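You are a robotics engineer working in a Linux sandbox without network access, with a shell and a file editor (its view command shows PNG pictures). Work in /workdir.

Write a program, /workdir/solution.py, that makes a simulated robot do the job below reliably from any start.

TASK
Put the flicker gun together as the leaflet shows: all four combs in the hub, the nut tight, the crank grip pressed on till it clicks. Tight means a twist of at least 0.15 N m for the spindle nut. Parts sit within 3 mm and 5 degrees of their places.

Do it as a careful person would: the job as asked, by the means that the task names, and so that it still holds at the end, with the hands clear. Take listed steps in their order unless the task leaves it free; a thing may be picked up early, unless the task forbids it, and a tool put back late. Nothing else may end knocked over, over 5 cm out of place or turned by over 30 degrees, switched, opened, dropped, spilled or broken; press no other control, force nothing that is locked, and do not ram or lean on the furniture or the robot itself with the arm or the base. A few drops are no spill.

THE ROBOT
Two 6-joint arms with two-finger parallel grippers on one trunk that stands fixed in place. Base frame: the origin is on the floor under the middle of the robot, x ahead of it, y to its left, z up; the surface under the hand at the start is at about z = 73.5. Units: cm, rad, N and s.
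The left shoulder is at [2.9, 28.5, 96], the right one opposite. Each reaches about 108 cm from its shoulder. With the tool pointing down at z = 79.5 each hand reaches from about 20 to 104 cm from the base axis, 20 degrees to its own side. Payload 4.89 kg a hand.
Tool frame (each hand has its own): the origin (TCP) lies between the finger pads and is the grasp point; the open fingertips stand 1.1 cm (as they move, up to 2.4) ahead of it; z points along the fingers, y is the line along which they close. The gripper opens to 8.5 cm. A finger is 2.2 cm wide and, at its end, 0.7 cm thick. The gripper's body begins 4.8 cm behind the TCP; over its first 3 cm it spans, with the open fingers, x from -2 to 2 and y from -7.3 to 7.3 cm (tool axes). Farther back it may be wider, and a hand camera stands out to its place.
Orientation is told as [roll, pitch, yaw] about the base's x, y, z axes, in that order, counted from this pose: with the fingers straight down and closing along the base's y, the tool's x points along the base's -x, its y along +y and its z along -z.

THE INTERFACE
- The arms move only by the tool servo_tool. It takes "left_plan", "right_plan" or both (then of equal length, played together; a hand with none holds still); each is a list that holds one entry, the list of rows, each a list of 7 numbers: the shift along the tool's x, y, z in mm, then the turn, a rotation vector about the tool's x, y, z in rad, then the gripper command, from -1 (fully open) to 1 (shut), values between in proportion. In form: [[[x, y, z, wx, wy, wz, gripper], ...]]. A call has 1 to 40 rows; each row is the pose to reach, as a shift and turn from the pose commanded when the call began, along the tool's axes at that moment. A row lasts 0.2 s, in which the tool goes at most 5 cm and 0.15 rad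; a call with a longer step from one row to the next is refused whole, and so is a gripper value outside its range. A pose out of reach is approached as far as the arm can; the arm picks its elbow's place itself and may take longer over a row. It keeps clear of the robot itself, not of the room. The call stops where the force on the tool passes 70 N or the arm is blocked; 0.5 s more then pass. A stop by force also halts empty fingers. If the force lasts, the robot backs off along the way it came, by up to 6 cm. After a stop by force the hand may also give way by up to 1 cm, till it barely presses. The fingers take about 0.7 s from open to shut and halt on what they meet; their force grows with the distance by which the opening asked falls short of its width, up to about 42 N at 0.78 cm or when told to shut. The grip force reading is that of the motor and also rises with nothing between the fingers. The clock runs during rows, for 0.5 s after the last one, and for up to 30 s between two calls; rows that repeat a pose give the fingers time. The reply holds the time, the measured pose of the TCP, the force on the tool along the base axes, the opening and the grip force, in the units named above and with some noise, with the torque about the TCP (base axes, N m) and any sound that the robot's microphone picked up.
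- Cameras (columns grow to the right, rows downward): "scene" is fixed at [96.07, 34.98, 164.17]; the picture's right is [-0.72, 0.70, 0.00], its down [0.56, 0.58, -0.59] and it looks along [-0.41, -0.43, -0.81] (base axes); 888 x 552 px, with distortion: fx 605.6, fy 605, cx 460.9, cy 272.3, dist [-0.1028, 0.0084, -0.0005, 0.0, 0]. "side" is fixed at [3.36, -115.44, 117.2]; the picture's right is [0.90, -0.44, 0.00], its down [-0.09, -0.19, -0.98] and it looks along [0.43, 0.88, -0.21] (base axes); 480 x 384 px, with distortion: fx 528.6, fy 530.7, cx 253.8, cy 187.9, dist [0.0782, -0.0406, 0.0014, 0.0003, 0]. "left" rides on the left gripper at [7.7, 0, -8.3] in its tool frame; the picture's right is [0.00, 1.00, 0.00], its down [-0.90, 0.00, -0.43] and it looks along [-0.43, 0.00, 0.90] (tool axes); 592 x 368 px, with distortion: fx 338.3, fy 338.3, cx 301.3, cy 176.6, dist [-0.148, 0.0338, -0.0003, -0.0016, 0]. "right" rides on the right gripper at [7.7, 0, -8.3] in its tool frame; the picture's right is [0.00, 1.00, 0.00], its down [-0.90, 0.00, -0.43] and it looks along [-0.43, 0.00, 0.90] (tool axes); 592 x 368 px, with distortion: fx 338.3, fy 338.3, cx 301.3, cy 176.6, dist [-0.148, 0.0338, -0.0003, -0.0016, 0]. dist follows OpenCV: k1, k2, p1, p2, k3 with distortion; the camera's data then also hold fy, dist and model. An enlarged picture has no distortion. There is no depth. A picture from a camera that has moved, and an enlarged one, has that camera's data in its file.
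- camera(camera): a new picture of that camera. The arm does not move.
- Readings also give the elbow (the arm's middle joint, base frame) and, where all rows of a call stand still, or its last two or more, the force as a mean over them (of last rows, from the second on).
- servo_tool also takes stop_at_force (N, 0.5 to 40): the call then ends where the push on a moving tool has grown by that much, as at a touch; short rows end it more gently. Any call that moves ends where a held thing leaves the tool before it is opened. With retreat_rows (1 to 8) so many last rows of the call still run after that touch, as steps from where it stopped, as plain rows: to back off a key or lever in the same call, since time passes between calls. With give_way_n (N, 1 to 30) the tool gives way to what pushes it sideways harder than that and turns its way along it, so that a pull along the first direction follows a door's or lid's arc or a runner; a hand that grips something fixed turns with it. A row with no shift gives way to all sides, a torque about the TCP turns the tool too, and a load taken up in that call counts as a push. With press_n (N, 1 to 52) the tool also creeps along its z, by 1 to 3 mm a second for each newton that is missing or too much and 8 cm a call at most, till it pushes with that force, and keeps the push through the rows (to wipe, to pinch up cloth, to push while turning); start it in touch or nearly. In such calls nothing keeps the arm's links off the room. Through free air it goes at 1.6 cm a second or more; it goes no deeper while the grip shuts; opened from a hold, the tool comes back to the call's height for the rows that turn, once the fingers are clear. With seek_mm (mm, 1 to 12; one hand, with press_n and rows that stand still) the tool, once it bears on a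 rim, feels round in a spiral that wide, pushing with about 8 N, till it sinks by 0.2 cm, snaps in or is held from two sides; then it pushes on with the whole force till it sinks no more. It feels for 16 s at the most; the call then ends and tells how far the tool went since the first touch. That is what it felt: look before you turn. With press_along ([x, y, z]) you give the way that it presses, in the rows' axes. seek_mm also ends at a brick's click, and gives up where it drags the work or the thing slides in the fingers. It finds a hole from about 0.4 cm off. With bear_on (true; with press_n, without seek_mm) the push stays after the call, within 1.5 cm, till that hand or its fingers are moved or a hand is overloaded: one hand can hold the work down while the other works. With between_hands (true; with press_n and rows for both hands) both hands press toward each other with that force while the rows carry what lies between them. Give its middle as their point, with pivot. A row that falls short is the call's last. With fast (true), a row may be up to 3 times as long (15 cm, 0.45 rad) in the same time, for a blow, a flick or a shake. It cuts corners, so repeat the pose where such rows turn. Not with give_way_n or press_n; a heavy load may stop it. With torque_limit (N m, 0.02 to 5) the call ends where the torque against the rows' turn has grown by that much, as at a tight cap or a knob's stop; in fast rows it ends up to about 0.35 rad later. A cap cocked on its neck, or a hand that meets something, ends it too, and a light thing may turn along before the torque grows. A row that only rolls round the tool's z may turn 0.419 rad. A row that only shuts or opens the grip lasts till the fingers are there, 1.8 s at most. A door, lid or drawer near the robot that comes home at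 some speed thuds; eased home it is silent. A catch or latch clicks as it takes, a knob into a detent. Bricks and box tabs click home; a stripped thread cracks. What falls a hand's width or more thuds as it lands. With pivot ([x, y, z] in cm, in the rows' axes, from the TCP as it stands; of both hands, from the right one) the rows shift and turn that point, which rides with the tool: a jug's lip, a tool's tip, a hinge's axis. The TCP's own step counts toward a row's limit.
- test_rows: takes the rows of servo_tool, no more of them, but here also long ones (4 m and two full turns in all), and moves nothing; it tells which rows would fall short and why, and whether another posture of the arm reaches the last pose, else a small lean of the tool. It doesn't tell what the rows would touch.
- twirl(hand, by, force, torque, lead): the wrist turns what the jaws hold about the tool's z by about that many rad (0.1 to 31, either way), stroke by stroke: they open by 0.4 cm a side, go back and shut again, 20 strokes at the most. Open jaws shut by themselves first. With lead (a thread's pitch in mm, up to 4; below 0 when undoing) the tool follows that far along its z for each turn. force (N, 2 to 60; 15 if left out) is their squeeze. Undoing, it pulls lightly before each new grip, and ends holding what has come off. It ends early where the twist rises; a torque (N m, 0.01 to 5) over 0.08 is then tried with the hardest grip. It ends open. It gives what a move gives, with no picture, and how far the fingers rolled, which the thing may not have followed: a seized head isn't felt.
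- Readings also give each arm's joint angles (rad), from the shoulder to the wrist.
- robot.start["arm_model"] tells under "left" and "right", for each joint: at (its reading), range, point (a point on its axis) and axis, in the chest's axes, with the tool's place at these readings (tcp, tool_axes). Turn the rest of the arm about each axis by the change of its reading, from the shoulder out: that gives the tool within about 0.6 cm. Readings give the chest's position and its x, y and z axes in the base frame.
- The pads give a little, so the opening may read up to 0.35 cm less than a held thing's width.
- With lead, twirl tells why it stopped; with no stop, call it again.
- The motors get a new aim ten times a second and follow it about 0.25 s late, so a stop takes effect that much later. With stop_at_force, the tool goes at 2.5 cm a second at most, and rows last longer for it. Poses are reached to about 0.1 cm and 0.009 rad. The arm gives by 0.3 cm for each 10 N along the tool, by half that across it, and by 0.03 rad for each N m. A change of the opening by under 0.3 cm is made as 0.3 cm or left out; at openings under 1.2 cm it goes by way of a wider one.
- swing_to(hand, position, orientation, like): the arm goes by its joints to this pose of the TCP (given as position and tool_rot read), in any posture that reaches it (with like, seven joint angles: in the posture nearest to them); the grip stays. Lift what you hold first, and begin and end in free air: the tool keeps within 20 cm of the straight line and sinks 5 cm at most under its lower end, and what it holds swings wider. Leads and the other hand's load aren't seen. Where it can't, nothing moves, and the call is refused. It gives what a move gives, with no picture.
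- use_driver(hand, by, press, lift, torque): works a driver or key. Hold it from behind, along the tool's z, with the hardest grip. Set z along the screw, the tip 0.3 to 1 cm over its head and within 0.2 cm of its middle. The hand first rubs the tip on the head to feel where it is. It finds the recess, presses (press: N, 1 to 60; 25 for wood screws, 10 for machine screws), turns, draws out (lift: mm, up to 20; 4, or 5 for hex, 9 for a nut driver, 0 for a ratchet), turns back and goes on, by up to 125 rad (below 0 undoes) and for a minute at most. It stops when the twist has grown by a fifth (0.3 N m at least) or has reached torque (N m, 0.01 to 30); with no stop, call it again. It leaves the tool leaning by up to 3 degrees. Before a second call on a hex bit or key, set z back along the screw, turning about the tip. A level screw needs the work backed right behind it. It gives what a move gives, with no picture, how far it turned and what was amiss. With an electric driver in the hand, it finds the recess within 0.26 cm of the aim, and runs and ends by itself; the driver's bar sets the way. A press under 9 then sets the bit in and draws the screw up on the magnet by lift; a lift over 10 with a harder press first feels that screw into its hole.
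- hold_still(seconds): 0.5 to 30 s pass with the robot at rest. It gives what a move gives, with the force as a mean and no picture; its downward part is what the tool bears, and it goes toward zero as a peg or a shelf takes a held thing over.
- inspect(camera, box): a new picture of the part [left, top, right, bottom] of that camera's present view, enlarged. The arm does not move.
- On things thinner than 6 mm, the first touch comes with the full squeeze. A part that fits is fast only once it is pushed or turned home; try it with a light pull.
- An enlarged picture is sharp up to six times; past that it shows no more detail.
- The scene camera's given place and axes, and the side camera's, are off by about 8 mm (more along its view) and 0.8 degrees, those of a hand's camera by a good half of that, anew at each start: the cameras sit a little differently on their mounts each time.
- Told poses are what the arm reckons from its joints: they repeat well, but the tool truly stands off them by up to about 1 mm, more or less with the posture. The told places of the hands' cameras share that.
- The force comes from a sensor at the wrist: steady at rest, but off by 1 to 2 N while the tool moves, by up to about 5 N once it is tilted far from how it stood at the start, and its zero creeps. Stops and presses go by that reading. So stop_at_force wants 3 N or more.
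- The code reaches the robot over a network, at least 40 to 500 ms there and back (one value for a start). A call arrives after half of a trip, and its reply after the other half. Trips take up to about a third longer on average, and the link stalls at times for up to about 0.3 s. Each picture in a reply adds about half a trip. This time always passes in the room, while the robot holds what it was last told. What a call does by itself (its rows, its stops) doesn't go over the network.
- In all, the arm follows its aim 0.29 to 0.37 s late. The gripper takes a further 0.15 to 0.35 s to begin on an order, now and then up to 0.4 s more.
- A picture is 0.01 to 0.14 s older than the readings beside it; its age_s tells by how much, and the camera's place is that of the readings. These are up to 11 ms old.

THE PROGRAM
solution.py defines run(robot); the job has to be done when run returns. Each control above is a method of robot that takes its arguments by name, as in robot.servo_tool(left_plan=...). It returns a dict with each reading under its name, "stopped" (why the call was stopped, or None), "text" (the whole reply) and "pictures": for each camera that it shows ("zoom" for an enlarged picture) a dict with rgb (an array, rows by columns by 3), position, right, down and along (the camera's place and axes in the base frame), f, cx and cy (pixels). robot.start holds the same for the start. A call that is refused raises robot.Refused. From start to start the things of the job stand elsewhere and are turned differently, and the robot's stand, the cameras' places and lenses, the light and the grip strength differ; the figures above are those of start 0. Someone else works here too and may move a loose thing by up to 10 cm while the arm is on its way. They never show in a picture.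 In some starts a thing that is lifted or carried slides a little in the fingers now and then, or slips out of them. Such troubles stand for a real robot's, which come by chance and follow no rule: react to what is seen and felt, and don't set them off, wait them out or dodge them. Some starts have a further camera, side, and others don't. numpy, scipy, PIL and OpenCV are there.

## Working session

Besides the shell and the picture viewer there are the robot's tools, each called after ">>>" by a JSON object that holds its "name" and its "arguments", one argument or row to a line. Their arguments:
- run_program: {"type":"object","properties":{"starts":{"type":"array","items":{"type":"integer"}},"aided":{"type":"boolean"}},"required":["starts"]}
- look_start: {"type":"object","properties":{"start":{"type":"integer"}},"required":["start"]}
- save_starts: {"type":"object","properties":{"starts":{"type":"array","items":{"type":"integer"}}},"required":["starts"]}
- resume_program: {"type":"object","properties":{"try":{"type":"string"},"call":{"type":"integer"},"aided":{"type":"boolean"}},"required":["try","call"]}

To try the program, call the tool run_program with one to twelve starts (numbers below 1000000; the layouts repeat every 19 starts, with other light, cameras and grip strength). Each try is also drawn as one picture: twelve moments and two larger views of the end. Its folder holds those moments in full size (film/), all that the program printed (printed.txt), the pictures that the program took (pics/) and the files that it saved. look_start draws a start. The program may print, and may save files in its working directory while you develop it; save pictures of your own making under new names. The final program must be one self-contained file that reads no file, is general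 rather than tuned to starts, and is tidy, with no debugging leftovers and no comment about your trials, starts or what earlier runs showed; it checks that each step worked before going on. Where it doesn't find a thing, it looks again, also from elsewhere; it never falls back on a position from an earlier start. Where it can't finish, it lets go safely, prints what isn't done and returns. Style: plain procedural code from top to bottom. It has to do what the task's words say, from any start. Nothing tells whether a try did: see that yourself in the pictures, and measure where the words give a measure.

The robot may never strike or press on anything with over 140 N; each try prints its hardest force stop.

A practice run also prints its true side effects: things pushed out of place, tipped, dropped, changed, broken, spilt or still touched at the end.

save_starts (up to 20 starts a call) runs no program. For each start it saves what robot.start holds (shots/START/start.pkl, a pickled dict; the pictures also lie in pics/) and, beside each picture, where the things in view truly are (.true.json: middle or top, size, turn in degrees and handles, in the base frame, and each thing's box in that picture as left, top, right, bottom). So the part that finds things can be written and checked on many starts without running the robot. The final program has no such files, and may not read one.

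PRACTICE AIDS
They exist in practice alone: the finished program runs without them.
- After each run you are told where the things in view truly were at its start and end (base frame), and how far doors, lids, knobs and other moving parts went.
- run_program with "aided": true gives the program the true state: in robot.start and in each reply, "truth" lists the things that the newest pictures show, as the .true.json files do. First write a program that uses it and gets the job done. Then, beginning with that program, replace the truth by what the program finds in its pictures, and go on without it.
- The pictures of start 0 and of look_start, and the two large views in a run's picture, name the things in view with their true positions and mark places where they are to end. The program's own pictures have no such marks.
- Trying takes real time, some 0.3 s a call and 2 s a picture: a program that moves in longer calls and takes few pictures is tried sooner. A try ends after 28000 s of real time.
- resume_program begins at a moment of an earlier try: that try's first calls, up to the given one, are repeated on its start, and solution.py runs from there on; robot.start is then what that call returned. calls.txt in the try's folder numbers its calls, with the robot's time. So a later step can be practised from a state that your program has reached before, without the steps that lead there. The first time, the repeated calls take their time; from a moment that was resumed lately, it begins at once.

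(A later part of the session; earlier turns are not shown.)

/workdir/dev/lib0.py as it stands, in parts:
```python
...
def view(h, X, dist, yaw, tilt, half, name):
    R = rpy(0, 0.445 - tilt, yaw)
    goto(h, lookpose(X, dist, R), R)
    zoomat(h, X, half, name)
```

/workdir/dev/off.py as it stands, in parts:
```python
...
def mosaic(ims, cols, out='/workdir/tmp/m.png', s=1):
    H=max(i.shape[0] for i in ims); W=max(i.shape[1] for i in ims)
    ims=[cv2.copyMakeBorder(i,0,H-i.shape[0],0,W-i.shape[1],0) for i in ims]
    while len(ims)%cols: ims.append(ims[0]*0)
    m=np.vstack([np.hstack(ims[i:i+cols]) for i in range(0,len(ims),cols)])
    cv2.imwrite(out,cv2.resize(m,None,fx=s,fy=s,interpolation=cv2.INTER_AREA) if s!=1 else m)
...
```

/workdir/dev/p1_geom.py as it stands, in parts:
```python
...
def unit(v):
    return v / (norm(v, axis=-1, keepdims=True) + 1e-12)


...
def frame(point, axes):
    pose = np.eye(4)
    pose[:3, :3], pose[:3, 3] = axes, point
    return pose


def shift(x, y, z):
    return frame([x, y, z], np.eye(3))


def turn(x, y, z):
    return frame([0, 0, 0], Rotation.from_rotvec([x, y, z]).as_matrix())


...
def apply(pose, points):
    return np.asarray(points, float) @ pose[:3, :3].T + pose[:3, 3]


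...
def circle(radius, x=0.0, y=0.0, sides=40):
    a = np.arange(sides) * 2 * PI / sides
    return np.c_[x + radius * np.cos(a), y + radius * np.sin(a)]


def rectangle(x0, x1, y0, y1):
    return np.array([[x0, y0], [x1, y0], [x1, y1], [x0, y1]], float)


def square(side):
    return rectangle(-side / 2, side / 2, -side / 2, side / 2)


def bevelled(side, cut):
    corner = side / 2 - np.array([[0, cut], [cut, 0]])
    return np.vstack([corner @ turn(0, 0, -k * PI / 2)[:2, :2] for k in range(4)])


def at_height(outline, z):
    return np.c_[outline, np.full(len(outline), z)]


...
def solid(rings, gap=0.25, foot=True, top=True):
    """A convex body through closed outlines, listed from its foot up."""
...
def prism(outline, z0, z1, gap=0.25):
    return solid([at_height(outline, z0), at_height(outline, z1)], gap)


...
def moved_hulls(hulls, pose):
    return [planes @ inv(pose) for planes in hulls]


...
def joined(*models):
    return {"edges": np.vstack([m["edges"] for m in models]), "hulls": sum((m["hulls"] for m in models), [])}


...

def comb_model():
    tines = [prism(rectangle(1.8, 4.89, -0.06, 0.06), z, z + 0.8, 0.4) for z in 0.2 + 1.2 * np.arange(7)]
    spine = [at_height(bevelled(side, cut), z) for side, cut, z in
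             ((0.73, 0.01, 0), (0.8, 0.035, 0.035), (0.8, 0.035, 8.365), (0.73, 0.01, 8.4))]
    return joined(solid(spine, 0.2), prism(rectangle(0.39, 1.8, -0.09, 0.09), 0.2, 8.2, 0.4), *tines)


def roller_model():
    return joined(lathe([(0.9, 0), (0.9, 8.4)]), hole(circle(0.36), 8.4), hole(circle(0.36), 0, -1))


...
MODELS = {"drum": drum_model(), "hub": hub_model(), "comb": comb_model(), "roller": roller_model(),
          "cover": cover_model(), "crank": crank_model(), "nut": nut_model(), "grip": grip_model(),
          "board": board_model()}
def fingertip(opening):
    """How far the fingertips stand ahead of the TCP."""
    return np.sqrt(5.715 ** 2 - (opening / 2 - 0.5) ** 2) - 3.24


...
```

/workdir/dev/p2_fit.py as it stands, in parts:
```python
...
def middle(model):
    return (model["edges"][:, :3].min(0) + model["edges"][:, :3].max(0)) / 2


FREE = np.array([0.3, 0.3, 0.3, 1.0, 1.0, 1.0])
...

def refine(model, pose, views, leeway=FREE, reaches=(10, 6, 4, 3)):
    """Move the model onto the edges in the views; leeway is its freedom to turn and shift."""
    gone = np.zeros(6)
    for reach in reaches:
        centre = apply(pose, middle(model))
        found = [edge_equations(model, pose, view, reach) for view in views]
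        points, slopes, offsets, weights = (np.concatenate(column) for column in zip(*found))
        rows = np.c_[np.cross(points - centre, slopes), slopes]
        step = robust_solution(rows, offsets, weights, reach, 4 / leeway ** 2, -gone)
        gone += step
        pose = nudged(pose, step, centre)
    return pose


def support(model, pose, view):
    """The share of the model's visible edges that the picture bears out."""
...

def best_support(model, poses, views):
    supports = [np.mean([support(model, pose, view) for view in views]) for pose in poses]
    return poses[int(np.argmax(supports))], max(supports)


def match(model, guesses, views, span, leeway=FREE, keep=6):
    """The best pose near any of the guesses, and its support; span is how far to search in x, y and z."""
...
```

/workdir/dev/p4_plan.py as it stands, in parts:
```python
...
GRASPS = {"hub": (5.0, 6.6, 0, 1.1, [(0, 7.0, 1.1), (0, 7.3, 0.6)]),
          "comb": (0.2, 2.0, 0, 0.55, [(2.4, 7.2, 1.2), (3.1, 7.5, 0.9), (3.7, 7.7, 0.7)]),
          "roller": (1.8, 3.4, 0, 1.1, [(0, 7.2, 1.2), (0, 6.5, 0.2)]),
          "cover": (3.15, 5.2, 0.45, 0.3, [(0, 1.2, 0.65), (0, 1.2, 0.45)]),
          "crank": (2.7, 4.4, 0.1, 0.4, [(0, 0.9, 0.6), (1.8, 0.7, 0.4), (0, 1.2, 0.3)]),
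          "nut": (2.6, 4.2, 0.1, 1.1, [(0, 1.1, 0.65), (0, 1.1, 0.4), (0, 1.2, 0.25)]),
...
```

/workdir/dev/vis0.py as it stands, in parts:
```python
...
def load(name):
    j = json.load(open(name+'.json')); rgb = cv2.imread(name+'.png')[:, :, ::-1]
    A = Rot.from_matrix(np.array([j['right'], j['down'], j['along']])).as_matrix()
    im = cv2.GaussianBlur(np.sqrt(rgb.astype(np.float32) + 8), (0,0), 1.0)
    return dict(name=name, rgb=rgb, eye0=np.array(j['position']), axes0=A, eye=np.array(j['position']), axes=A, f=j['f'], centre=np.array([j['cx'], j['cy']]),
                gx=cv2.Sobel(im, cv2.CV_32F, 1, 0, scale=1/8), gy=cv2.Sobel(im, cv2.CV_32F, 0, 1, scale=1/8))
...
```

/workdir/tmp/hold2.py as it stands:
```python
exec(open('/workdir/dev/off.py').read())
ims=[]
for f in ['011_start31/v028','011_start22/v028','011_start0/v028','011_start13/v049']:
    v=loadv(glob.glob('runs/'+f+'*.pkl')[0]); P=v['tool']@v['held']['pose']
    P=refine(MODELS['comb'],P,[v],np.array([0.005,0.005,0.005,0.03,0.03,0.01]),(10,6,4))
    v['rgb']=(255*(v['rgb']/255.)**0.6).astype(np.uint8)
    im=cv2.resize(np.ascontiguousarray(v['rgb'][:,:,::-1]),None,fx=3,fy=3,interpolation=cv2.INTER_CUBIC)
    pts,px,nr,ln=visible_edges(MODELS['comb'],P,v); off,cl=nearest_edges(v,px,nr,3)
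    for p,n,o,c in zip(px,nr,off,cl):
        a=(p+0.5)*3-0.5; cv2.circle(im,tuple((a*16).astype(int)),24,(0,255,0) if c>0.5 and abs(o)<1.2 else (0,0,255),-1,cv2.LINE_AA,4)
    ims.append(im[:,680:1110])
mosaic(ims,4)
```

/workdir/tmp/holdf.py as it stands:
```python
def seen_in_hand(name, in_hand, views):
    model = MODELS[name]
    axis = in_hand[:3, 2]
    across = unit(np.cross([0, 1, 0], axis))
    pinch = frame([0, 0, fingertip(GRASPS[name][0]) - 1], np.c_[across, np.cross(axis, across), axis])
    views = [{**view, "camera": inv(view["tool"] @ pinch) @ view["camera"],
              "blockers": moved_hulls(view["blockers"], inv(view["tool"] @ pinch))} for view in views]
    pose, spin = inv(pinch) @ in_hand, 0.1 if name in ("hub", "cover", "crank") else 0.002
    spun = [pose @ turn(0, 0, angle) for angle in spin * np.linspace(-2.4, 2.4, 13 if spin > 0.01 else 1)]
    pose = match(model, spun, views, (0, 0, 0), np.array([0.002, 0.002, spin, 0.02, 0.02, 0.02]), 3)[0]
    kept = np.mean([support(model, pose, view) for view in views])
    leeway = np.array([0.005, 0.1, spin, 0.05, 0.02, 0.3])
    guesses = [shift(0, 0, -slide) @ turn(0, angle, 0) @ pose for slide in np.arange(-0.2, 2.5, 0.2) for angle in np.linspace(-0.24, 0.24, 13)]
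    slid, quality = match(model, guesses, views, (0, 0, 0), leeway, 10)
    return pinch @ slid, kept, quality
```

View /workdir/tmp/m.png

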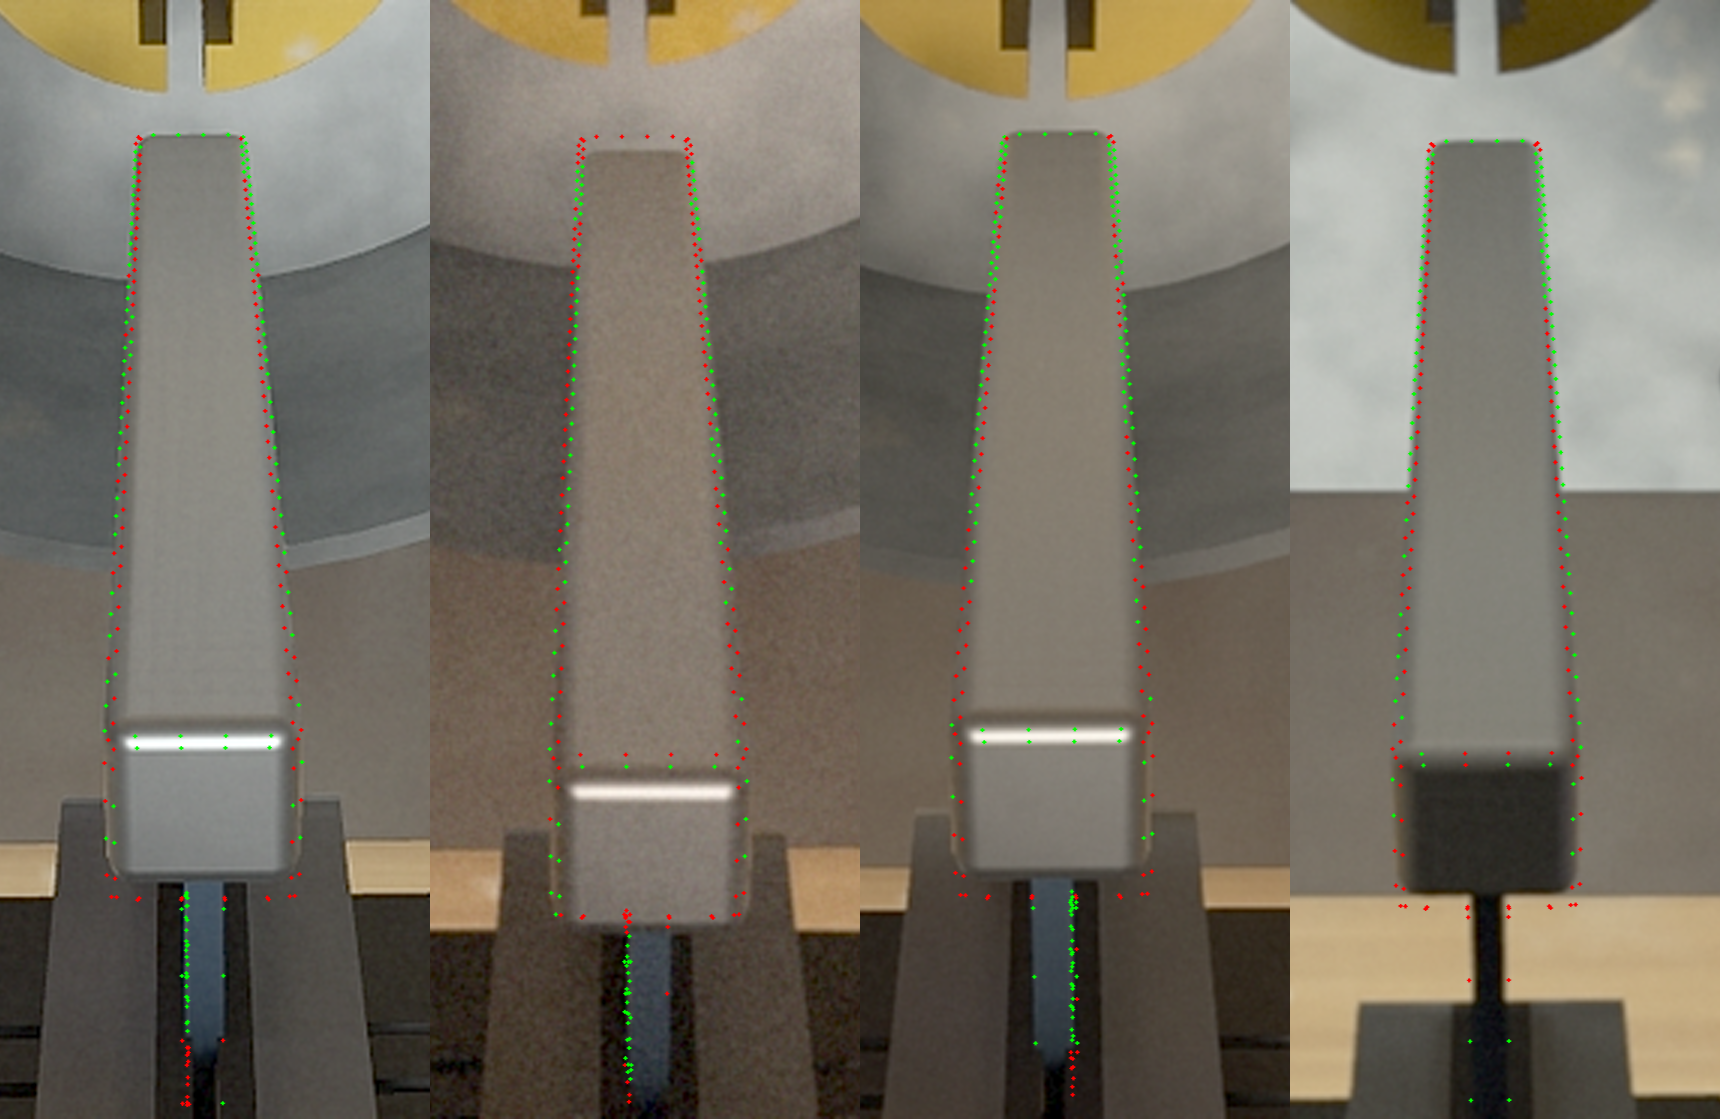

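```bash
cd /workdir; python3 - <<'E'
p='/workdir/dev/p1_geom.py'; s=open(p).read()
a=s.index('def comb_model'); b=s.index('def roller_model')
s=s[:a]+'''def comb_model():
    tines = [prism(rectangle(1.8, 4.89, -0.06, 0.06), z, z + 0.8, 0.4) for z in 0.2 + 1.2 * np.arange(7)]
    spine = [at_height(rounded(0.64, radius), z) for radius, z in
             ((0.002, 0), (0.057, 0.023), (0.08, 0.08), (0.08, 8.32), (0.057, 8.377), (0.002, 8.4))]
    return joined(solid(spine, 0.15), prism(rectangle(0.39, 1.8, -0.08, 0.08), 0.2, 8.2, 0.4), *tines)


'''+s[b:]
a=s.index('def bevelled'); b=s.index('def at_height')
s=s[:a]+'''def rounded(side, radius):
    """The outline at this distance round a square."""
    return np.vstack([np.roll(circle(radius, *corner, 8), 4 - 2 * k, 0)[:3] for k, corner in enumerate(square(side))])


'''+s[b:]
open(p,'w').write(s)
E
python3 -c "
exec(open('/workdir/dev/off.py').read()); print(rounded(0.64,0.08).round(2).tolist())"
python3 tmp/hold2.py; sed -i 's/0.005, 0.1, spin, 0.05, 0.02, 0.3/0.005, 0.1, spin, 0.03, 0.02, 0.3/' tmp/holdf.py;  python3 tmp/hold.py comb
```

```text
[[-0.4, -0.32], [-0.38, -0.38], [-0.32, -0.4], [0.32, -0.4], [0.38, -0.38], [0.4, -0.32], [0.4, 0.32], [0.38, 0.38], [0.32, 0.4], [-0.32, 0.4], [-0.38, 0.38], [-0.4, 0.32]]
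010 4  v028 true  0.01 -0.05 -0.10 t0 | est -0.01  0.01 -0.05 rot   0.2  -0.1   0.3 tilt 0.4 q 0.70 0.72 cpu 0.5
010 4  v035 true -0.12  0.06 -0.13 t1 | est -0.01  0.04 -0.10 rot  -0.0  -0.1   0.4 tilt 0.6 q 0.64 0.80 cpu 0.5
010 4  v046 true  0.10 -0.01  0.01 t0 | est -0.09  0.01  0.17 rot   0.1  -0.5   0.2 tilt 0.5 q 0.60 0.71 cpu 0.5
010 4  v055 true -0.06  0.08 -0.05 t2 | est  0.31  0.02 -0.00 rot   0.3   5.7   0.2 tilt 5.1 q 0.50 0.74 cpu 0.5
011 0  v028 true  0.02  0.03  0.01 t0 | est -0.08 -0.07  0.30 rot  -0.1   0.7   0.2 tilt 0.9 q 0.53 0.61 cpu 0.4
011 0  v035 true  0.05 -0.01 -0.10 t0 | est  0.10 -0.09 -0.12 rot  -0.0  -0.6   0.2 tilt 0.7 q 0.49 0.67 cpu 0.5
011 0  v042 true -0.11 -0.01  0.37 t4 | est -0.67 -0.05  0.50 rot  -0.0 -10.2   0.2 tilt 10.2 q 0.35 0.67 cpu 0.5
011 0  v049 true -0.13  0.04  0.39 t5 | est  0.20 -0.05  0.87 rot  -0.3   1.6   0.1 tilt 1.7 q 0.46 0.68 cpu 0.5
011 11 v028 true -0.05  0.00  0.17 t0 | est -0.11  0.10  0.20 rot  -0.1  -0.3   0.4 tilt 0.6 q 0.51 0.76 cpu 0.5
011 11 v035 true -0.09 -0.05 -0.01 t0 | est -0.03  0.08 -0.20 rot   0.4  -1.0   0.4 tilt 0.9 q 0.67 0.75 cpu 0.5
011 11 v042 true -0.18 -0.01  0.07 t0 | est -0.10  0.09  0.01 rot  -0.2  -0.9   0.4 tilt 0.9 q 0.63 0.76 cpu 0.5
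011 11 v049 true -0.12  0.01 -0.01 t1 | est -0.01  0.13 -0.15 rot  -0.1  -0.9   0.5 tilt 1.1 q 0.51 0.65 cpu 0.5
011 13 v028 true -0.11 -0.03  0.38 t4 | est -0.21 -0.04  0.63 rot  -0.0  -4.2   0.2 tilt 4.4 q 0.37 0.68 cpu 0.5
011 13 v035 true  0.02  0.01  0.04 t0 | est  0.02 -0.07  0.03 rot   0.0  -0.2   0.2 tilt 0.4 q 0.57 0.70 cpu 0.5
011 13 v042 true  0.02 -0.03 -0.01 t0 | est  0.02 -0.06  0.11 rot   0.1  -0.1   0.2 tilt 0.5 q 0.54 0.73 cpu 0.5
011 13 v049 true  0.08 -0.02  0.03 t0 | est -0.08 -0.05  0.30 rot   0.1   0.4   0.2 tilt 0.5 q 0.61 0.69 cpu 0.5
011 17 v028 true -0.34  0.13  1.85 t1 | est -0.12  0.07  1.42 rot  -0.2  -1.4   0.4 tilt 1.3 q 0.22 0.56 cpu 0.6
011 21 v028 true  0.02 -0.08 -0.07 t0 | est  0.01  0.01  0.02 rot   0.2  -0.3   0.3 tilt 0.2 q 0.54 0.67 cpu 0.6
011 21 v035 true -0.07 -0.03 -0.08 t0 | est -0.10  0.04  0.12 rot  -0.2   0.7   0.4 tilt 0.8 q 0.66 0.57 cpu 0.5
011 21 v042 true -0.03  0.02 -0.12 t0 | est  0.01  0.02 -0.06 rot  -0.1  -0.3   0.3 tilt 0.3 q 0.66 0.68 cpu 0.5
011 21 v049 true  0.09  0.00 -0.01 t0 | est -0.08  0.05  0.29 rot   0.1   0.4   0.4 tilt 0.1 q 0.65 0.68 cpu 0.6
011 22 v028 true -0.05 -0.05 -0.13 t0 | est  0.00  0.07 -0.26 rot  -0.2  -0.5   0.4 tilt 0.4 q 0.40 0.73 cpu 0.5
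011 22 v035 true  0.01  0.03 -0.05 t0 | est -0.02  0.05 -0.17 rot   0.0  -0.9   0.3 tilt 1.0 q 0.58 0.71 cpu 0.6
011 22 v042 true -0.07  0.04 -0.00 t1 | est -0.08  0.07 -0.01 rot   0.0  -1.3   0.5 tilt 1.4 q 0.55 0.67 cpu 0.7
011 26 v028 true  0.07  0.01 -0.17 t0 | est  0.01  0.01 -0.03 rot  -0.2  -0.2   0.3 tilt 0.3 q 0.68 0.69 cpu 0.6
011 26 v035 true  0.01  0.11  0.04 t2 | est -0.10 -0.00  0.33 rot  -0.0  -1.9   0.3 tilt 2.2 q 0.40 0.69 cpu 0.5
011 29 v028 true -0.05  0.01 -0.22 t0 | est -0.11  0.07 -0.07 rot  -0.2  -0.6   0.4 tilt 0.5 q 0.39 0.75 cpu 0.7
011 29 v035 true  0.05  0.01 -0.08 t1 | est -0.10  0.07  0.07 rot  -0.4  -0.5   0.4 tilt 0.6 q 0.58 0.72 cpu 0.6
011 31 v028 true -0.01 -0.06 -0.11 t0 | est -0.08 -0.03  0.23 rot   0.1   0.5   0.3 tilt 0.6 q 0.63 0.66 cpu 0.6
011 31 v035 true -0.03 -0.01  0.15 t3 | est -0.10 -0.03  0.25 rot   0.1  -2.9   0.3 tilt 2.9 q 0.44 0.72 cpu 0.6
011 31 v042 true -0.02 -0.01 -0.10 t0 | est  0.01 -0.04  0.02 rot   0.1  -0.4   0.3 tilt 0.3 q 0.63 0.80 cpu 0.6
011 33 v028 true  0.07 -0.07  0.04 t0 | est -0.10  0.00  0.25 rot   0.3  -0.2   0.3 tilt 0.2 q 0.52 0.67 cpu 0.7
011 33 v035 true -0.06  0.01  0.47 t3 | est -0.11  0.01  0.44 rot   0.1  -3.4   0.3 tilt 3.3 q 0.33 0.61 cpu 0.6
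011 5  v028 true -0.07 -0.07 -0.09 t0 | est -0.01 -0.01 -0.05 rot  -0.3  -0.4   0.3 tilt 0.6 q 0.61 0.67 cpu 0.6
011 5  v035 true  0.01  0.03 -0.05 t0 | est  0.00 -0.03 -0.05 rot  -0.2  -0.6   0.2 tilt 0.8 q 0.56 0.67 cpu 0.6
011 5  v042 true -0.06 -0.01 -0.20 t0 | est -0.01 -0.02 -0.08 rot  -0.0  -0.6   0.2 tilt 0.6 q 0.58 0.64 cpu 0.6
011 5  v049 true  0.00  0.02 -0.02 t0 | est -0.11 -0.00  0.16 rot   0.2   0.1   0.3 tilt 0.3 q 0.61 0.69 cpu 0.6
011 9  v028 true -0.16 -0.03  0.27 t4 | est -0.21  0.01  0.48 rot  -0.1  -3.5   0.3 tilt 3.9 q 0.34 0.60 cpu 0.6
011 9  v035 true -0.05  0.04  0.19 t2 | est -0.12  0.01  0.31 rot   0.0  -2.4   0.3 tilt 2.2 q 0.38 0.68 cpu 0.6
011 9  v042 true  0.05 -0.05 -0.16 t0 | est  0.00  0.03 -0.09 rot  -0.1  -0.4   0.3 tilt 0.2 q 0.64 0.74 cpu 0.6
011 9  v049 true -0.10 -0.06 -0.06 t2 | est -0.24  0.02  0.34 rot  -0.1  -1.4   0.3 tilt 1.8 q 0.50 0.71 cpu 0.6
```

```bash
cd /workdir; python3 - <<'E'
exec(open('/workdir/dev/off.py').read())
ims=pickle.load(open('tmp/hold_ims.pkl','rb'))
mosaic([cv2.resize((255*(ims[k][:,200:400]/255.)**0.6).astype(np.uint8),None,fx=2,fy=2,interpolation=cv2.INTER_CUBIC) for k in (3,6,7,16)],4)
E
```

```text
(no output)
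```

View /workdir/tmp/m.png

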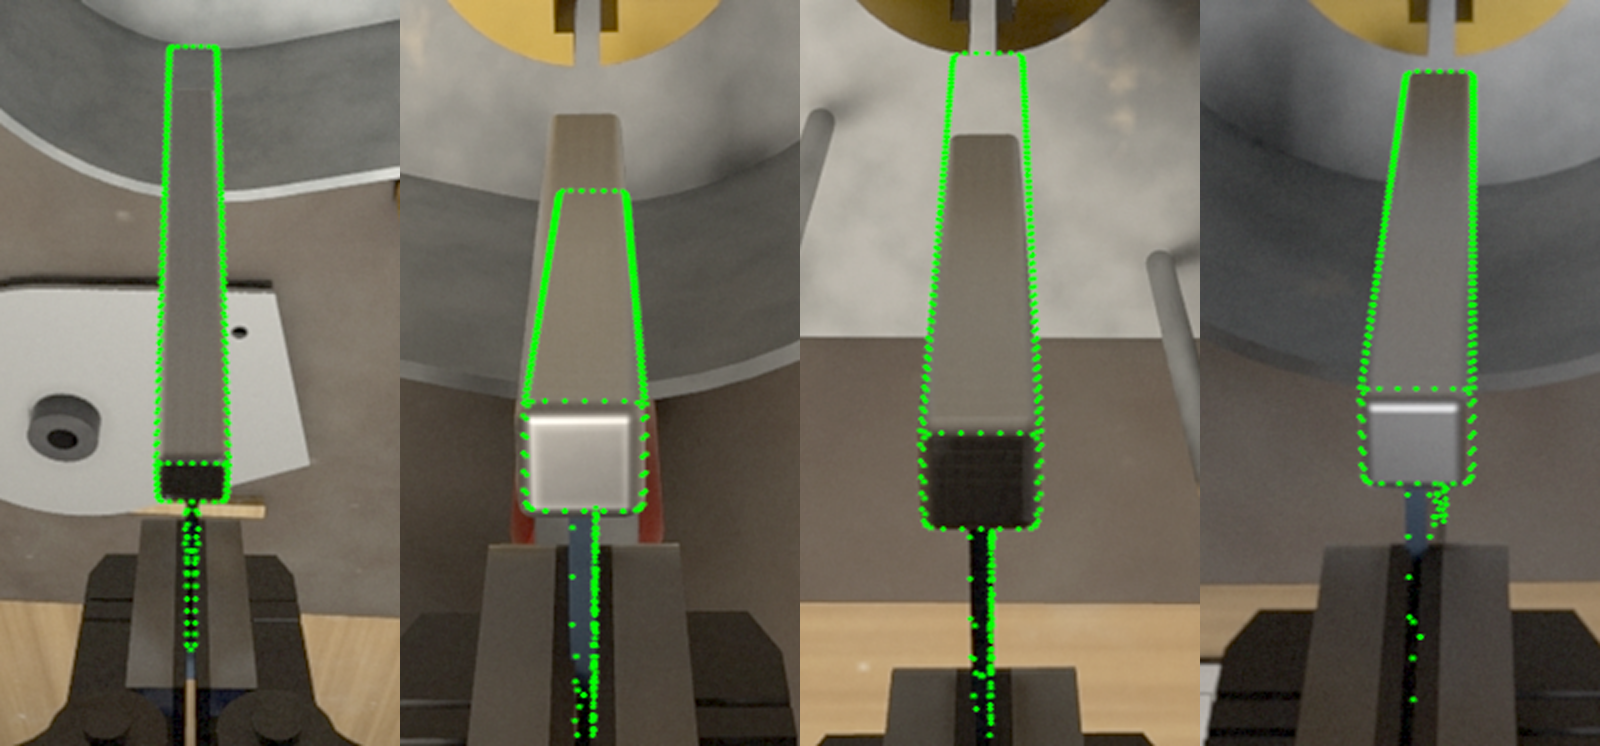

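```bash
cd /workdir; python3 - <<'E'
p='/workdir/dev/p2_fit.py'; s=open(p).read()
s=s.replace('''def refine(model, pose, views, leeway=FREE, reaches=(10, 6, 4, 3)):
    """Move the model onto the edges in the views; leeway is its freedom to turn and shift."""''','''def refine(model, pose, views, leeway=FREE, reaches=(10, 6, 4, 3), pivot=None):
    """Move the model onto the edges in the views; leeway is its freedom to turn about the pivot and to shift."""''')
s=s.replace('''        centre = apply(pose, middle(model))
        found =''','''        centre = apply(pose, middle(model)) if pivot is None else pivot
        found =''')
s=s.replace('''def best_support(model, poses, views):
    supports = [np.mean([support(model, pose, view) for view in views]) for pose in poses]''','''def mean_support(model, pose, views):
    return np.mean([support(model, pose, view) for view in views])


def best_support(model, poses, views):
    supports = [mean_support(model, pose, views) for pose in poses]''')
open(p,'w').write(s)
E
cat > tmp/holdf.py <<'E'
def seen_in_hand(name, in_hand, views):
    model = MODELS[name]
    axis = in_hand[:3, 2]
    across = unit(np.cross([0, 1, 0], axis))
    pinch = frame([0, 0, fingertip(GRASPS[name][0]) - 1], np.c_[across, np.cross(axis, across), axis])
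    views = [{**view, "camera": inv(view["tool"] @ pinch) @ view["camera"],
              "blockers": moved_hulls(view["blockers"], inv(view["tool"] @ pinch))} for view in views]
    pose, spin = inv(pinch) @ in_hand, 0.1 if name in ("hub", "cover", "crank") else 0.002
    spun = [pose @ turn(0, 0, angle) for angle in spin * np.linspace(-2.4, 2.4, 13 if spin > 0.01 else 1)]
    pose = match(model, spun, views, (0, 0, 0), np.array([0.002, 0.002, spin, 0.005, 0.02, 0.02]), 3)[0]
    kept = mean_support(model, pose, views)
    leeway = np.array([0.005, 0.05, spin, float(os.environ.get('LX',0.007)), 0.02, 0.2])
    slides = [(slide, angle) for slide in np.arange(-0.2, 2.5, 0.2) for angle in np.linspace(-0.21, 0.21, 15)]
    poses = [refine(model, shift(0, 0, -slide) @ turn(0, angle, 0) @ pose, views, leeway, (5, 3), np.zeros(3)) for slide, angle in slides]
    scores = [mean_support(model, p, views) - 0.03 * abs(slide) - 0.4 * abs(angle) for p, (slide, angle) in zip(poses, slides)]
    slid = refine(model, poses[np.argmax(scores)], views, leeway, (3, 3), np.zeros(3))
    return pinch @ slid, kept, mean_support(model, slid, views)
E
python3 tmp/hold.py comb
```

```text
010 4  v028 true  0.01 -0.05 -0.10 t0 | est -0.01  0.00 -0.06 rot   0.3  -0.1   0.3 tilt 0.5 q 0.67 0.70 cpu 1.8
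010 4  v035 true -0.12  0.06 -0.13 t1 | est -0.02  0.04 -0.11 rot  -0.1  -0.3   0.4 tilt 0.5 q 0.62 0.80 cpu 1.8
010 4  v046 true  0.10 -0.01  0.01 t0 | est -0.04  0.01  0.04 rot   0.1  -0.8   0.2 tilt 0.9 q 0.59 0.73 cpu 1.7
010 4  v055 true -0.06  0.08 -0.05 t2 | est -0.10  0.03 -0.13 rot   0.2  -0.7   0.3 tilt 2.6 q 0.50 0.70 cpu 1.6
011 0  v028 true  0.02  0.03  0.01 t0 | est -0.00 -0.07  0.18 rot  -0.2  -0.1   0.2 tilt 0.4 q 0.45 0.69 cpu 1.6
011 0  v035 true  0.05 -0.01 -0.10 t0 | est -0.00 -0.10  0.13 rot  -0.1  -0.1   0.2 tilt 0.2 q 0.49 0.62 cpu 1.6
011 0  v042 true -0.11 -0.01  0.37 t4 | est -0.56 -0.06 -0.26 rot  -0.3 -11.3   0.3 tilt 11.3 q 0.35 0.67 cpu 1.7
011 0  v049 true -0.13  0.04  0.39 t5 | est  0.01 -0.05  0.87 rot  -0.4  -0.5   0.1 tilt 0.5 q 0.43 0.69 cpu 1.5
011 11 v028 true -0.05  0.00  0.17 t0 | est -0.03  0.10 -0.01 rot  -0.1  -0.6   0.4 tilt 0.9 q 0.51 0.69 cpu 1.6
011 11 v035 true -0.09 -0.05 -0.01 t0 | est -0.05  0.08 -0.14 rot   0.4  -0.9   0.4 tilt 0.8 q 0.44 0.77 cpu 1.7
011 11 v042 true -0.18 -0.01  0.07 t0 | est -0.06  0.10 -0.10 rot  -0.2  -1.1   0.4 tilt 1.1 q 0.63 0.75 cpu 1.7
011 11 v049 true -0.12  0.01 -0.01 t1 | est -0.04  0.13 -0.18 rot  -0.1  -0.3   0.5 tilt 0.6 q 0.47 0.71 cpu 1.7
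011 13 v028 true -0.11 -0.03  0.38 t4 | est -0.21 -0.03  0.63 rot  -0.1  -4.2   0.2 tilt 4.3 q 0.37 0.61 cpu 1.5
011 13 v035 true  0.02  0.01  0.04 t0 | est -0.00 -0.07  0.09 rot  -0.1  -0.0   0.2 tilt 0.3 q 0.47 0.68 cpu 1.7
011 13 v042 true  0.02 -0.03 -0.01 t0 | est  0.00 -0.06  0.15 rot   0.1  -0.0   0.2 tilt 0.4 q 0.51 0.73 cpu 1.4
011 13 v049 true  0.08 -0.02  0.03 t0 | est  0.00 -0.06  0.09 rot   0.1  -0.1   0.2 tilt 0.2 q 0.61 0.69 cpu 1.5
011 17 v028 true -0.34  0.13  1.85 t1 | est -0.06  0.08  1.23 rot  -0.3  -1.4   0.4 tilt 1.4 q 0.21 0.62 cpu 1.7
011 21 v028 true  0.02 -0.08 -0.07 t0 | est -0.01  0.01  0.05 rot   0.2  -0.2   0.3 tilt 0.2 q 0.51 0.68 cpu 1.7
011 21 v035 true -0.07 -0.03 -0.08 t0 | est -0.01  0.03 -0.01 rot  -0.2  -0.1   0.3 tilt 0.2 q 0.66 0.68 cpu 1.7
011 21 v042 true -0.03  0.02 -0.12 t0 | est -0.01  0.03 -0.01 rot  -0.1  -0.2   0.3 tilt 0.2 q 0.66 0.67 cpu 1.7
011 21 v049 true  0.09  0.00 -0.01 t0 | est  0.24  0.02  0.24 rot   0.4   3.7   0.3 tilt 3.4 q 0.65 0.70 cpu 1.7
011 22 v028 true -0.05 -0.05 -0.13 t0 | est -0.02  0.07 -0.22 rot  -0.3  -0.4   0.4 tilt 0.4 q 0.41 0.73 cpu 1.8
011 22 v035 true  0.01  0.03 -0.05 t0 | est -0.04  0.06 -0.12 rot  -0.0  -0.8   0.3 tilt 0.9 q 0.44 0.71 cpu 1.7
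011 22 v042 true -0.07  0.04 -0.00 t1 | est -0.07  0.07 -0.04 rot   0.0  -1.3   0.5 tilt 1.4 q 0.42 0.67 cpu 1.7
011 26 v028 true  0.07  0.01 -0.17 t0 | est -0.00  0.02  0.01 rot  -0.2  -0.2   0.3 tilt 0.3 q 0.67 0.68 cpu 1.5
011 26 v035 true  0.01  0.11  0.04 t2 | est -0.09  0.00  0.32 rot  -0.0  -1.9   0.3 tilt 2.2 q 0.40 0.67 cpu 1.5
011 29 v028 true -0.05  0.01 -0.22 t0 | est -0.04  0.07 -0.22 rot  -0.2  -0.9   0.4 tilt 0.8 q 0.39 0.74 cpu 1.7
011 29 v035 true  0.05  0.01 -0.08 t1 | est -0.04  0.09 -0.06 rot  -0.7  -0.8   0.4 tilt 1.0 q 0.58 0.76 cpu 1.5
011 31 v028 true -0.01 -0.06 -0.11 t0 | est -0.01 -0.03  0.13 rot   0.1  -0.2   0.4 tilt 0.2 q 0.62 0.75 cpu 1.5
011 31 v035 true -0.03 -0.01  0.15 t3 | est -0.13 -0.03  0.32 rot   0.1  -2.7   0.4 tilt 2.8 q 0.44 0.72 cpu 1.6
011 31 v042 true -0.02 -0.01 -0.10 t0 | est -0.01 -0.04  0.08 rot   0.1  -0.2   0.3 tilt 0.2 q 0.61 0.76 cpu 1.5
011 33 v028 true  0.07 -0.07  0.04 t0 | est -0.03 -0.01  0.07 rot   0.3  -0.5   0.3 tilt 0.5 q 0.45 0.67 cpu 1.4
011 33 v035 true -0.06  0.01  0.47 t3 | est -0.15  0.01  0.55 rot   0.1  -3.2   0.3 tilt 3.2 q 0.31 0.63 cpu 1.4
011 5  v028 true -0.07 -0.07 -0.09 t0 | est -0.02 -0.00 -0.04 rot  -0.1  -0.4   0.3 tilt 0.4 q 0.60 0.67 cpu 1.4
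011 5  v035 true  0.01  0.03 -0.05 t0 | est -0.02 -0.02  0.01 rot  -0.2  -0.5   0.2 tilt 0.7 q 0.53 0.66 cpu 1.4
011 5  v042 true -0.06 -0.01 -0.20 t0 | est -0.02 -0.02 -0.04 rot  -0.1  -0.5   0.2 tilt 0.5 q 0.57 0.63 cpu 1.4
011 5  v049 true  0.00  0.02 -0.02 t0 | est -0.02 -0.02 -0.10 rot   0.1  -0.3   0.3 tilt 0.1 q 0.60 0.69 cpu 1.4
011 9  v028 true -0.16 -0.03  0.27 t4 | est -0.18  0.01  0.41 rot  -0.2  -3.6   0.3 tilt 3.9 q 0.35 0.60 cpu 1.4
011 9  v035 true -0.05  0.04  0.19 t2 | est -0.12  0.01  0.32 rot   0.0  -2.4   0.3 tilt 2.2 q 0.37 0.69 cpu 1.4
011 9  v042 true  0.05 -0.05 -0.16 t0 | est -0.01  0.03 -0.04 rot  -0.1  -0.2   0.3 tilt 0.0 q 0.61 0.73 cpu 1.4
011 9  v049 true -0.10 -0.06 -0.06 t2 | est -0.12  0.02  0.06 rot  -0.2  -2.2   0.3 tilt 2.5 q 0.50 0.69 cpu 1.4
```

```bash
cd /workdir; python3 - <<'E'
s=open('tmp/holdf.py').read()
s=s.replace('''    model = MODELS[name]
''','''    model = MODELS[name]
    if name == "comb":
        x, _, z = model["edges"][:, :3].T
        model = {**model, "edges": model["edges"][(x < 0.45) & ((z < float(os.environ.get('ZF',1.5))) | (z > 8.2))]}
''')
open('tmp/holdf.py','w').write(s)
E
python3 tmp/hold.py comb | cut -c1-125
```

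```text
010 4  v028 true  0.01 -0.05 -0.10 t0 | est -0.00  0.01 -0.08 rot   0.0  -0.1   0.3 tilt 0.3 q 0.57 0.71 cpu 0.6
010 4  v035 true -0.12  0.06 -0.13 t1 | est -0.02  0.04 -0.12 rot  -0.1  -0.3   0.3 tilt 0.5 q 0.40 0.83 cpu 0.6
010 4  v046 true  0.10 -0.01  0.01 t0 | est -0.04  0.02  0.04 rot   0.0  -0.8   0.3 tilt 0.9 q 0.47 0.74 cpu 0.6
010 4  v055 true -0.06  0.08 -0.05 t2 | est -0.10  0.03 -0.13 rot   0.1  -0.7   0.3 tilt 2.6 q 0.35 0.76 cpu 0.6
011 0  v028 true  0.02  0.03  0.01 t0 | est -0.00 -0.07  0.18 rot  -0.1  -0.1   0.2 tilt 0.3 q 0.29 0.76 cpu 0.6
011 0  v035 true  0.05 -0.01 -0.10 t0 | est -0.01 -0.08  0.13 rot   0.2  -0.1   0.2 tilt 0.3 q 0.31 0.72 cpu 0.6
011 0  v042 true -0.11 -0.01  0.37 t4 | est -0.21 -0.04  0.71 rot   0.2  -4.1   0.2 tilt 4.1 q 0.15 0.72 cpu 0.5
011 0  v049 true -0.13  0.04  0.39 t5 | est -0.27 -0.06  0.73 rot   0.2  -5.4   0.2 tilt 5.3 q 0.10 0.49 cpu 0.6
011 11 v028 true -0.05  0.00  0.17 t0 | est  0.45  0.05  0.61 rot  -0.0   8.7   0.3 tilt 8.6 q 0.25 0.59 cpu 0.6
011 11 v035 true -0.09 -0.05 -0.01 t0 | est -0.05  0.04 -0.15 rot  -0.2  -1.0   0.3 tilt 1.1 q 0.12 0.63 cpu 0.6
011 11 v042 true -0.18 -0.01  0.07 t0 | est  0.39  0.04  0.56 rot   0.1   8.2   0.3 tilt 8.3 q 0.41 0.64 cpu 0.6
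011 11 v049 true -0.12  0.01 -0.01 t1 | est -0.03  0.01 -0.18 rot   0.0  -0.3   0.3 tilt 0.6 q 0.11 0.42 cpu 0.6
011 13 v028 true -0.11 -0.03  0.38 t4 | est -0.21 -0.03  0.63 rot  -0.1  -4.2   0.2 tilt 4.4 q 0.12 0.66 cpu 0.6
011 13 v035 true  0.02  0.01  0.04 t0 | est -0.00 -0.02  0.09 rot   0.0  -0.1   0.3 tilt 0.3 q 0.40 0.72 cpu 0.6
011 13 v042 true  0.02 -0.03 -0.01 t0 | est -0.00 -0.06  0.15 rot   0.1  -0.0   0.2 tilt 0.4 q 0.45 0.80 cpu 0.6
011 13 v049 true  0.08 -0.02  0.03 t0 | est  0.00 -0.06  0.09 rot   0.1  -0.1   0.2 tilt 0.2 q 0.59 0.74 cpu 0.6
011 17 v028 true -0.34  0.13  1.85 t1 | est  0.57  0.02  2.19 rot  -0.0  11.0   0.3 tilt 11.1 q 0.13 0.73 cpu 0.7
011 21 v028 true  0.02 -0.08 -0.07 t0 | est -0.01  0.01  0.05 rot   0.2  -0.2   0.3 tilt 0.2 q 0.55 0.77 cpu 0.7
011 21 v035 true -0.07 -0.03 -0.08 t0 | est -0.01  0.03 -0.01 rot  -0.2  -0.1   0.3 tilt 0.2 q 0.77 0.86 cpu 0.7
011 21 v042 true -0.03  0.02 -0.12 t0 | est -0.01  0.01 -0.01 rot  -0.0  -0.2   0.3 tilt 0.2 q 0.72 0.76 cpu 0.7
011 21 v049 true  0.09  0.00 -0.01 t0 | est -0.00  0.04  0.08 rot  -0.1  -0.1   0.3 tilt 0.5 q 0.59 0.72 cpu 0.7
011 22 v028 true -0.05 -0.05 -0.13 t0 | est -0.02  0.06 -0.22 rot  -0.3  -0.4   0.3 tilt 0.4 q 0.21 0.74 cpu 0.7
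011 22 v035 true  0.01  0.03 -0.05 t0 | est -0.04  0.04 -0.12 rot   0.0  -0.8   0.3 tilt 0.9 q 0.27 0.78 cpu 0.7
011 22 v042 true -0.07  0.04 -0.00 t1 | est  0.59  0.01  0.83 rot   0.1  12.0   0.3 tilt 12.0 q 0.19 0.66 cpu 0.7
011 26 v028 true  0.07  0.01 -0.17 t0 | est -0.00  0.02  0.01 rot  -0.3  -0.2   0.3 tilt 0.4 q 0.65 0.73 cpu 0.7
011 26 v035 true  0.01  0.11  0.04 t2 | est -0.09 -0.01  0.33 rot   0.1  -1.9   0.3 tilt 2.2 q 0.29 0.77 cpu 0.7
011 29 v028 true -0.05  0.01 -0.22 t0 | est -0.05  0.06 -0.21 rot  -0.2  -0.9   0.3 tilt 0.8 q 0.21 0.77 cpu 0.7
011 29 v035 true  0.05  0.01 -0.08 t1 | est -0.04  0.05 -0.06 rot  -0.1  -0.8   0.3 tilt 0.6 q 0.51 0.69 cpu 0.7
011 31 v028 true -0.01 -0.06 -0.11 t0 | est -0.01 -0.03  0.14 rot   0.1  -0.2   0.3 tilt 0.2 q 0.62 0.79 cpu 0.7
011 31 v035 true -0.03 -0.01  0.15 t3 | est -0.15 -0.02  0.48 rot   0.1  -3.1   0.3 tilt 3.1 q 0.17 0.79 cpu 0.7
011 31 v042 true -0.02 -0.01 -0.10 t0 | est -0.01 -0.01  0.09 rot   0.1  -0.2   0.3 tilt 0.2 q 0.46 0.72 cpu 0.7
011 33 v028 true  0.07 -0.07  0.04 t0 | est -0.03 -0.01  0.07 rot   0.3  -0.5   0.3 tilt 0.5 q 0.45 0.81 cpu 0.8
011 33 v035 true -0.06  0.01  0.47 t3 | est -0.13 -0.00  0.29 rot   0.1  -2.5   0.3 tilt 2.5 q 0.19 0.71 cpu 0.7
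011 5  v028 true -0.07 -0.07 -0.09 t0 | est -0.02  0.00 -0.04 rot  -0.1  -0.4   0.3 tilt 0.4 q 0.71 0.85 cpu 0.8
011 5  v035 true  0.01  0.03 -0.05 t0 | est -0.02 -0.02  0.01 rot   0.1  -0.5   0.3 tilt 0.6 q 0.49 0.75 cpu 0.8
011 5  v042 true -0.06 -0.01 -0.20 t0 | est -0.02  0.01 -0.05 rot  -0.1  -0.5   0.3 tilt 0.5 q 0.54 0.65 cpu 0.7
011 5  v049 true  0.00  0.02 -0.02 t0 | est -0.03 -0.02 -0.02 rot   0.1  -0.5   0.3 tilt 0.3 q 0.59 0.71 cpu 0.7
011 9  v028 true -0.16 -0.03  0.27 t4 | est -0.18  0.01  0.41 rot  -0.1  -3.6   0.3 tilt 3.9 q 0.17 0.70 cpu 0.7
011 9  v035 true -0.05  0.04  0.19 t2 | est -0.12  0.01  0.32 rot   0.1  -2.4   0.3 tilt 2.2 q 0.21 0.79 cpu 0.7
011 9  v042 true  0.05 -0.05 -0.16 t0 | est -0.01  0.01 -0.04 rot   0.0  -0.2   0.3 tilt 0.1 q 0.63 0.71 cpu 0.7
011 9  v049 true -0.10 -0.06 -0.06 t2 | est -0.13  0.02  0.06 rot  -0.2  -2.2   0.3 tilt 2.5 q 0.32 0.72 cpu 0.7
```

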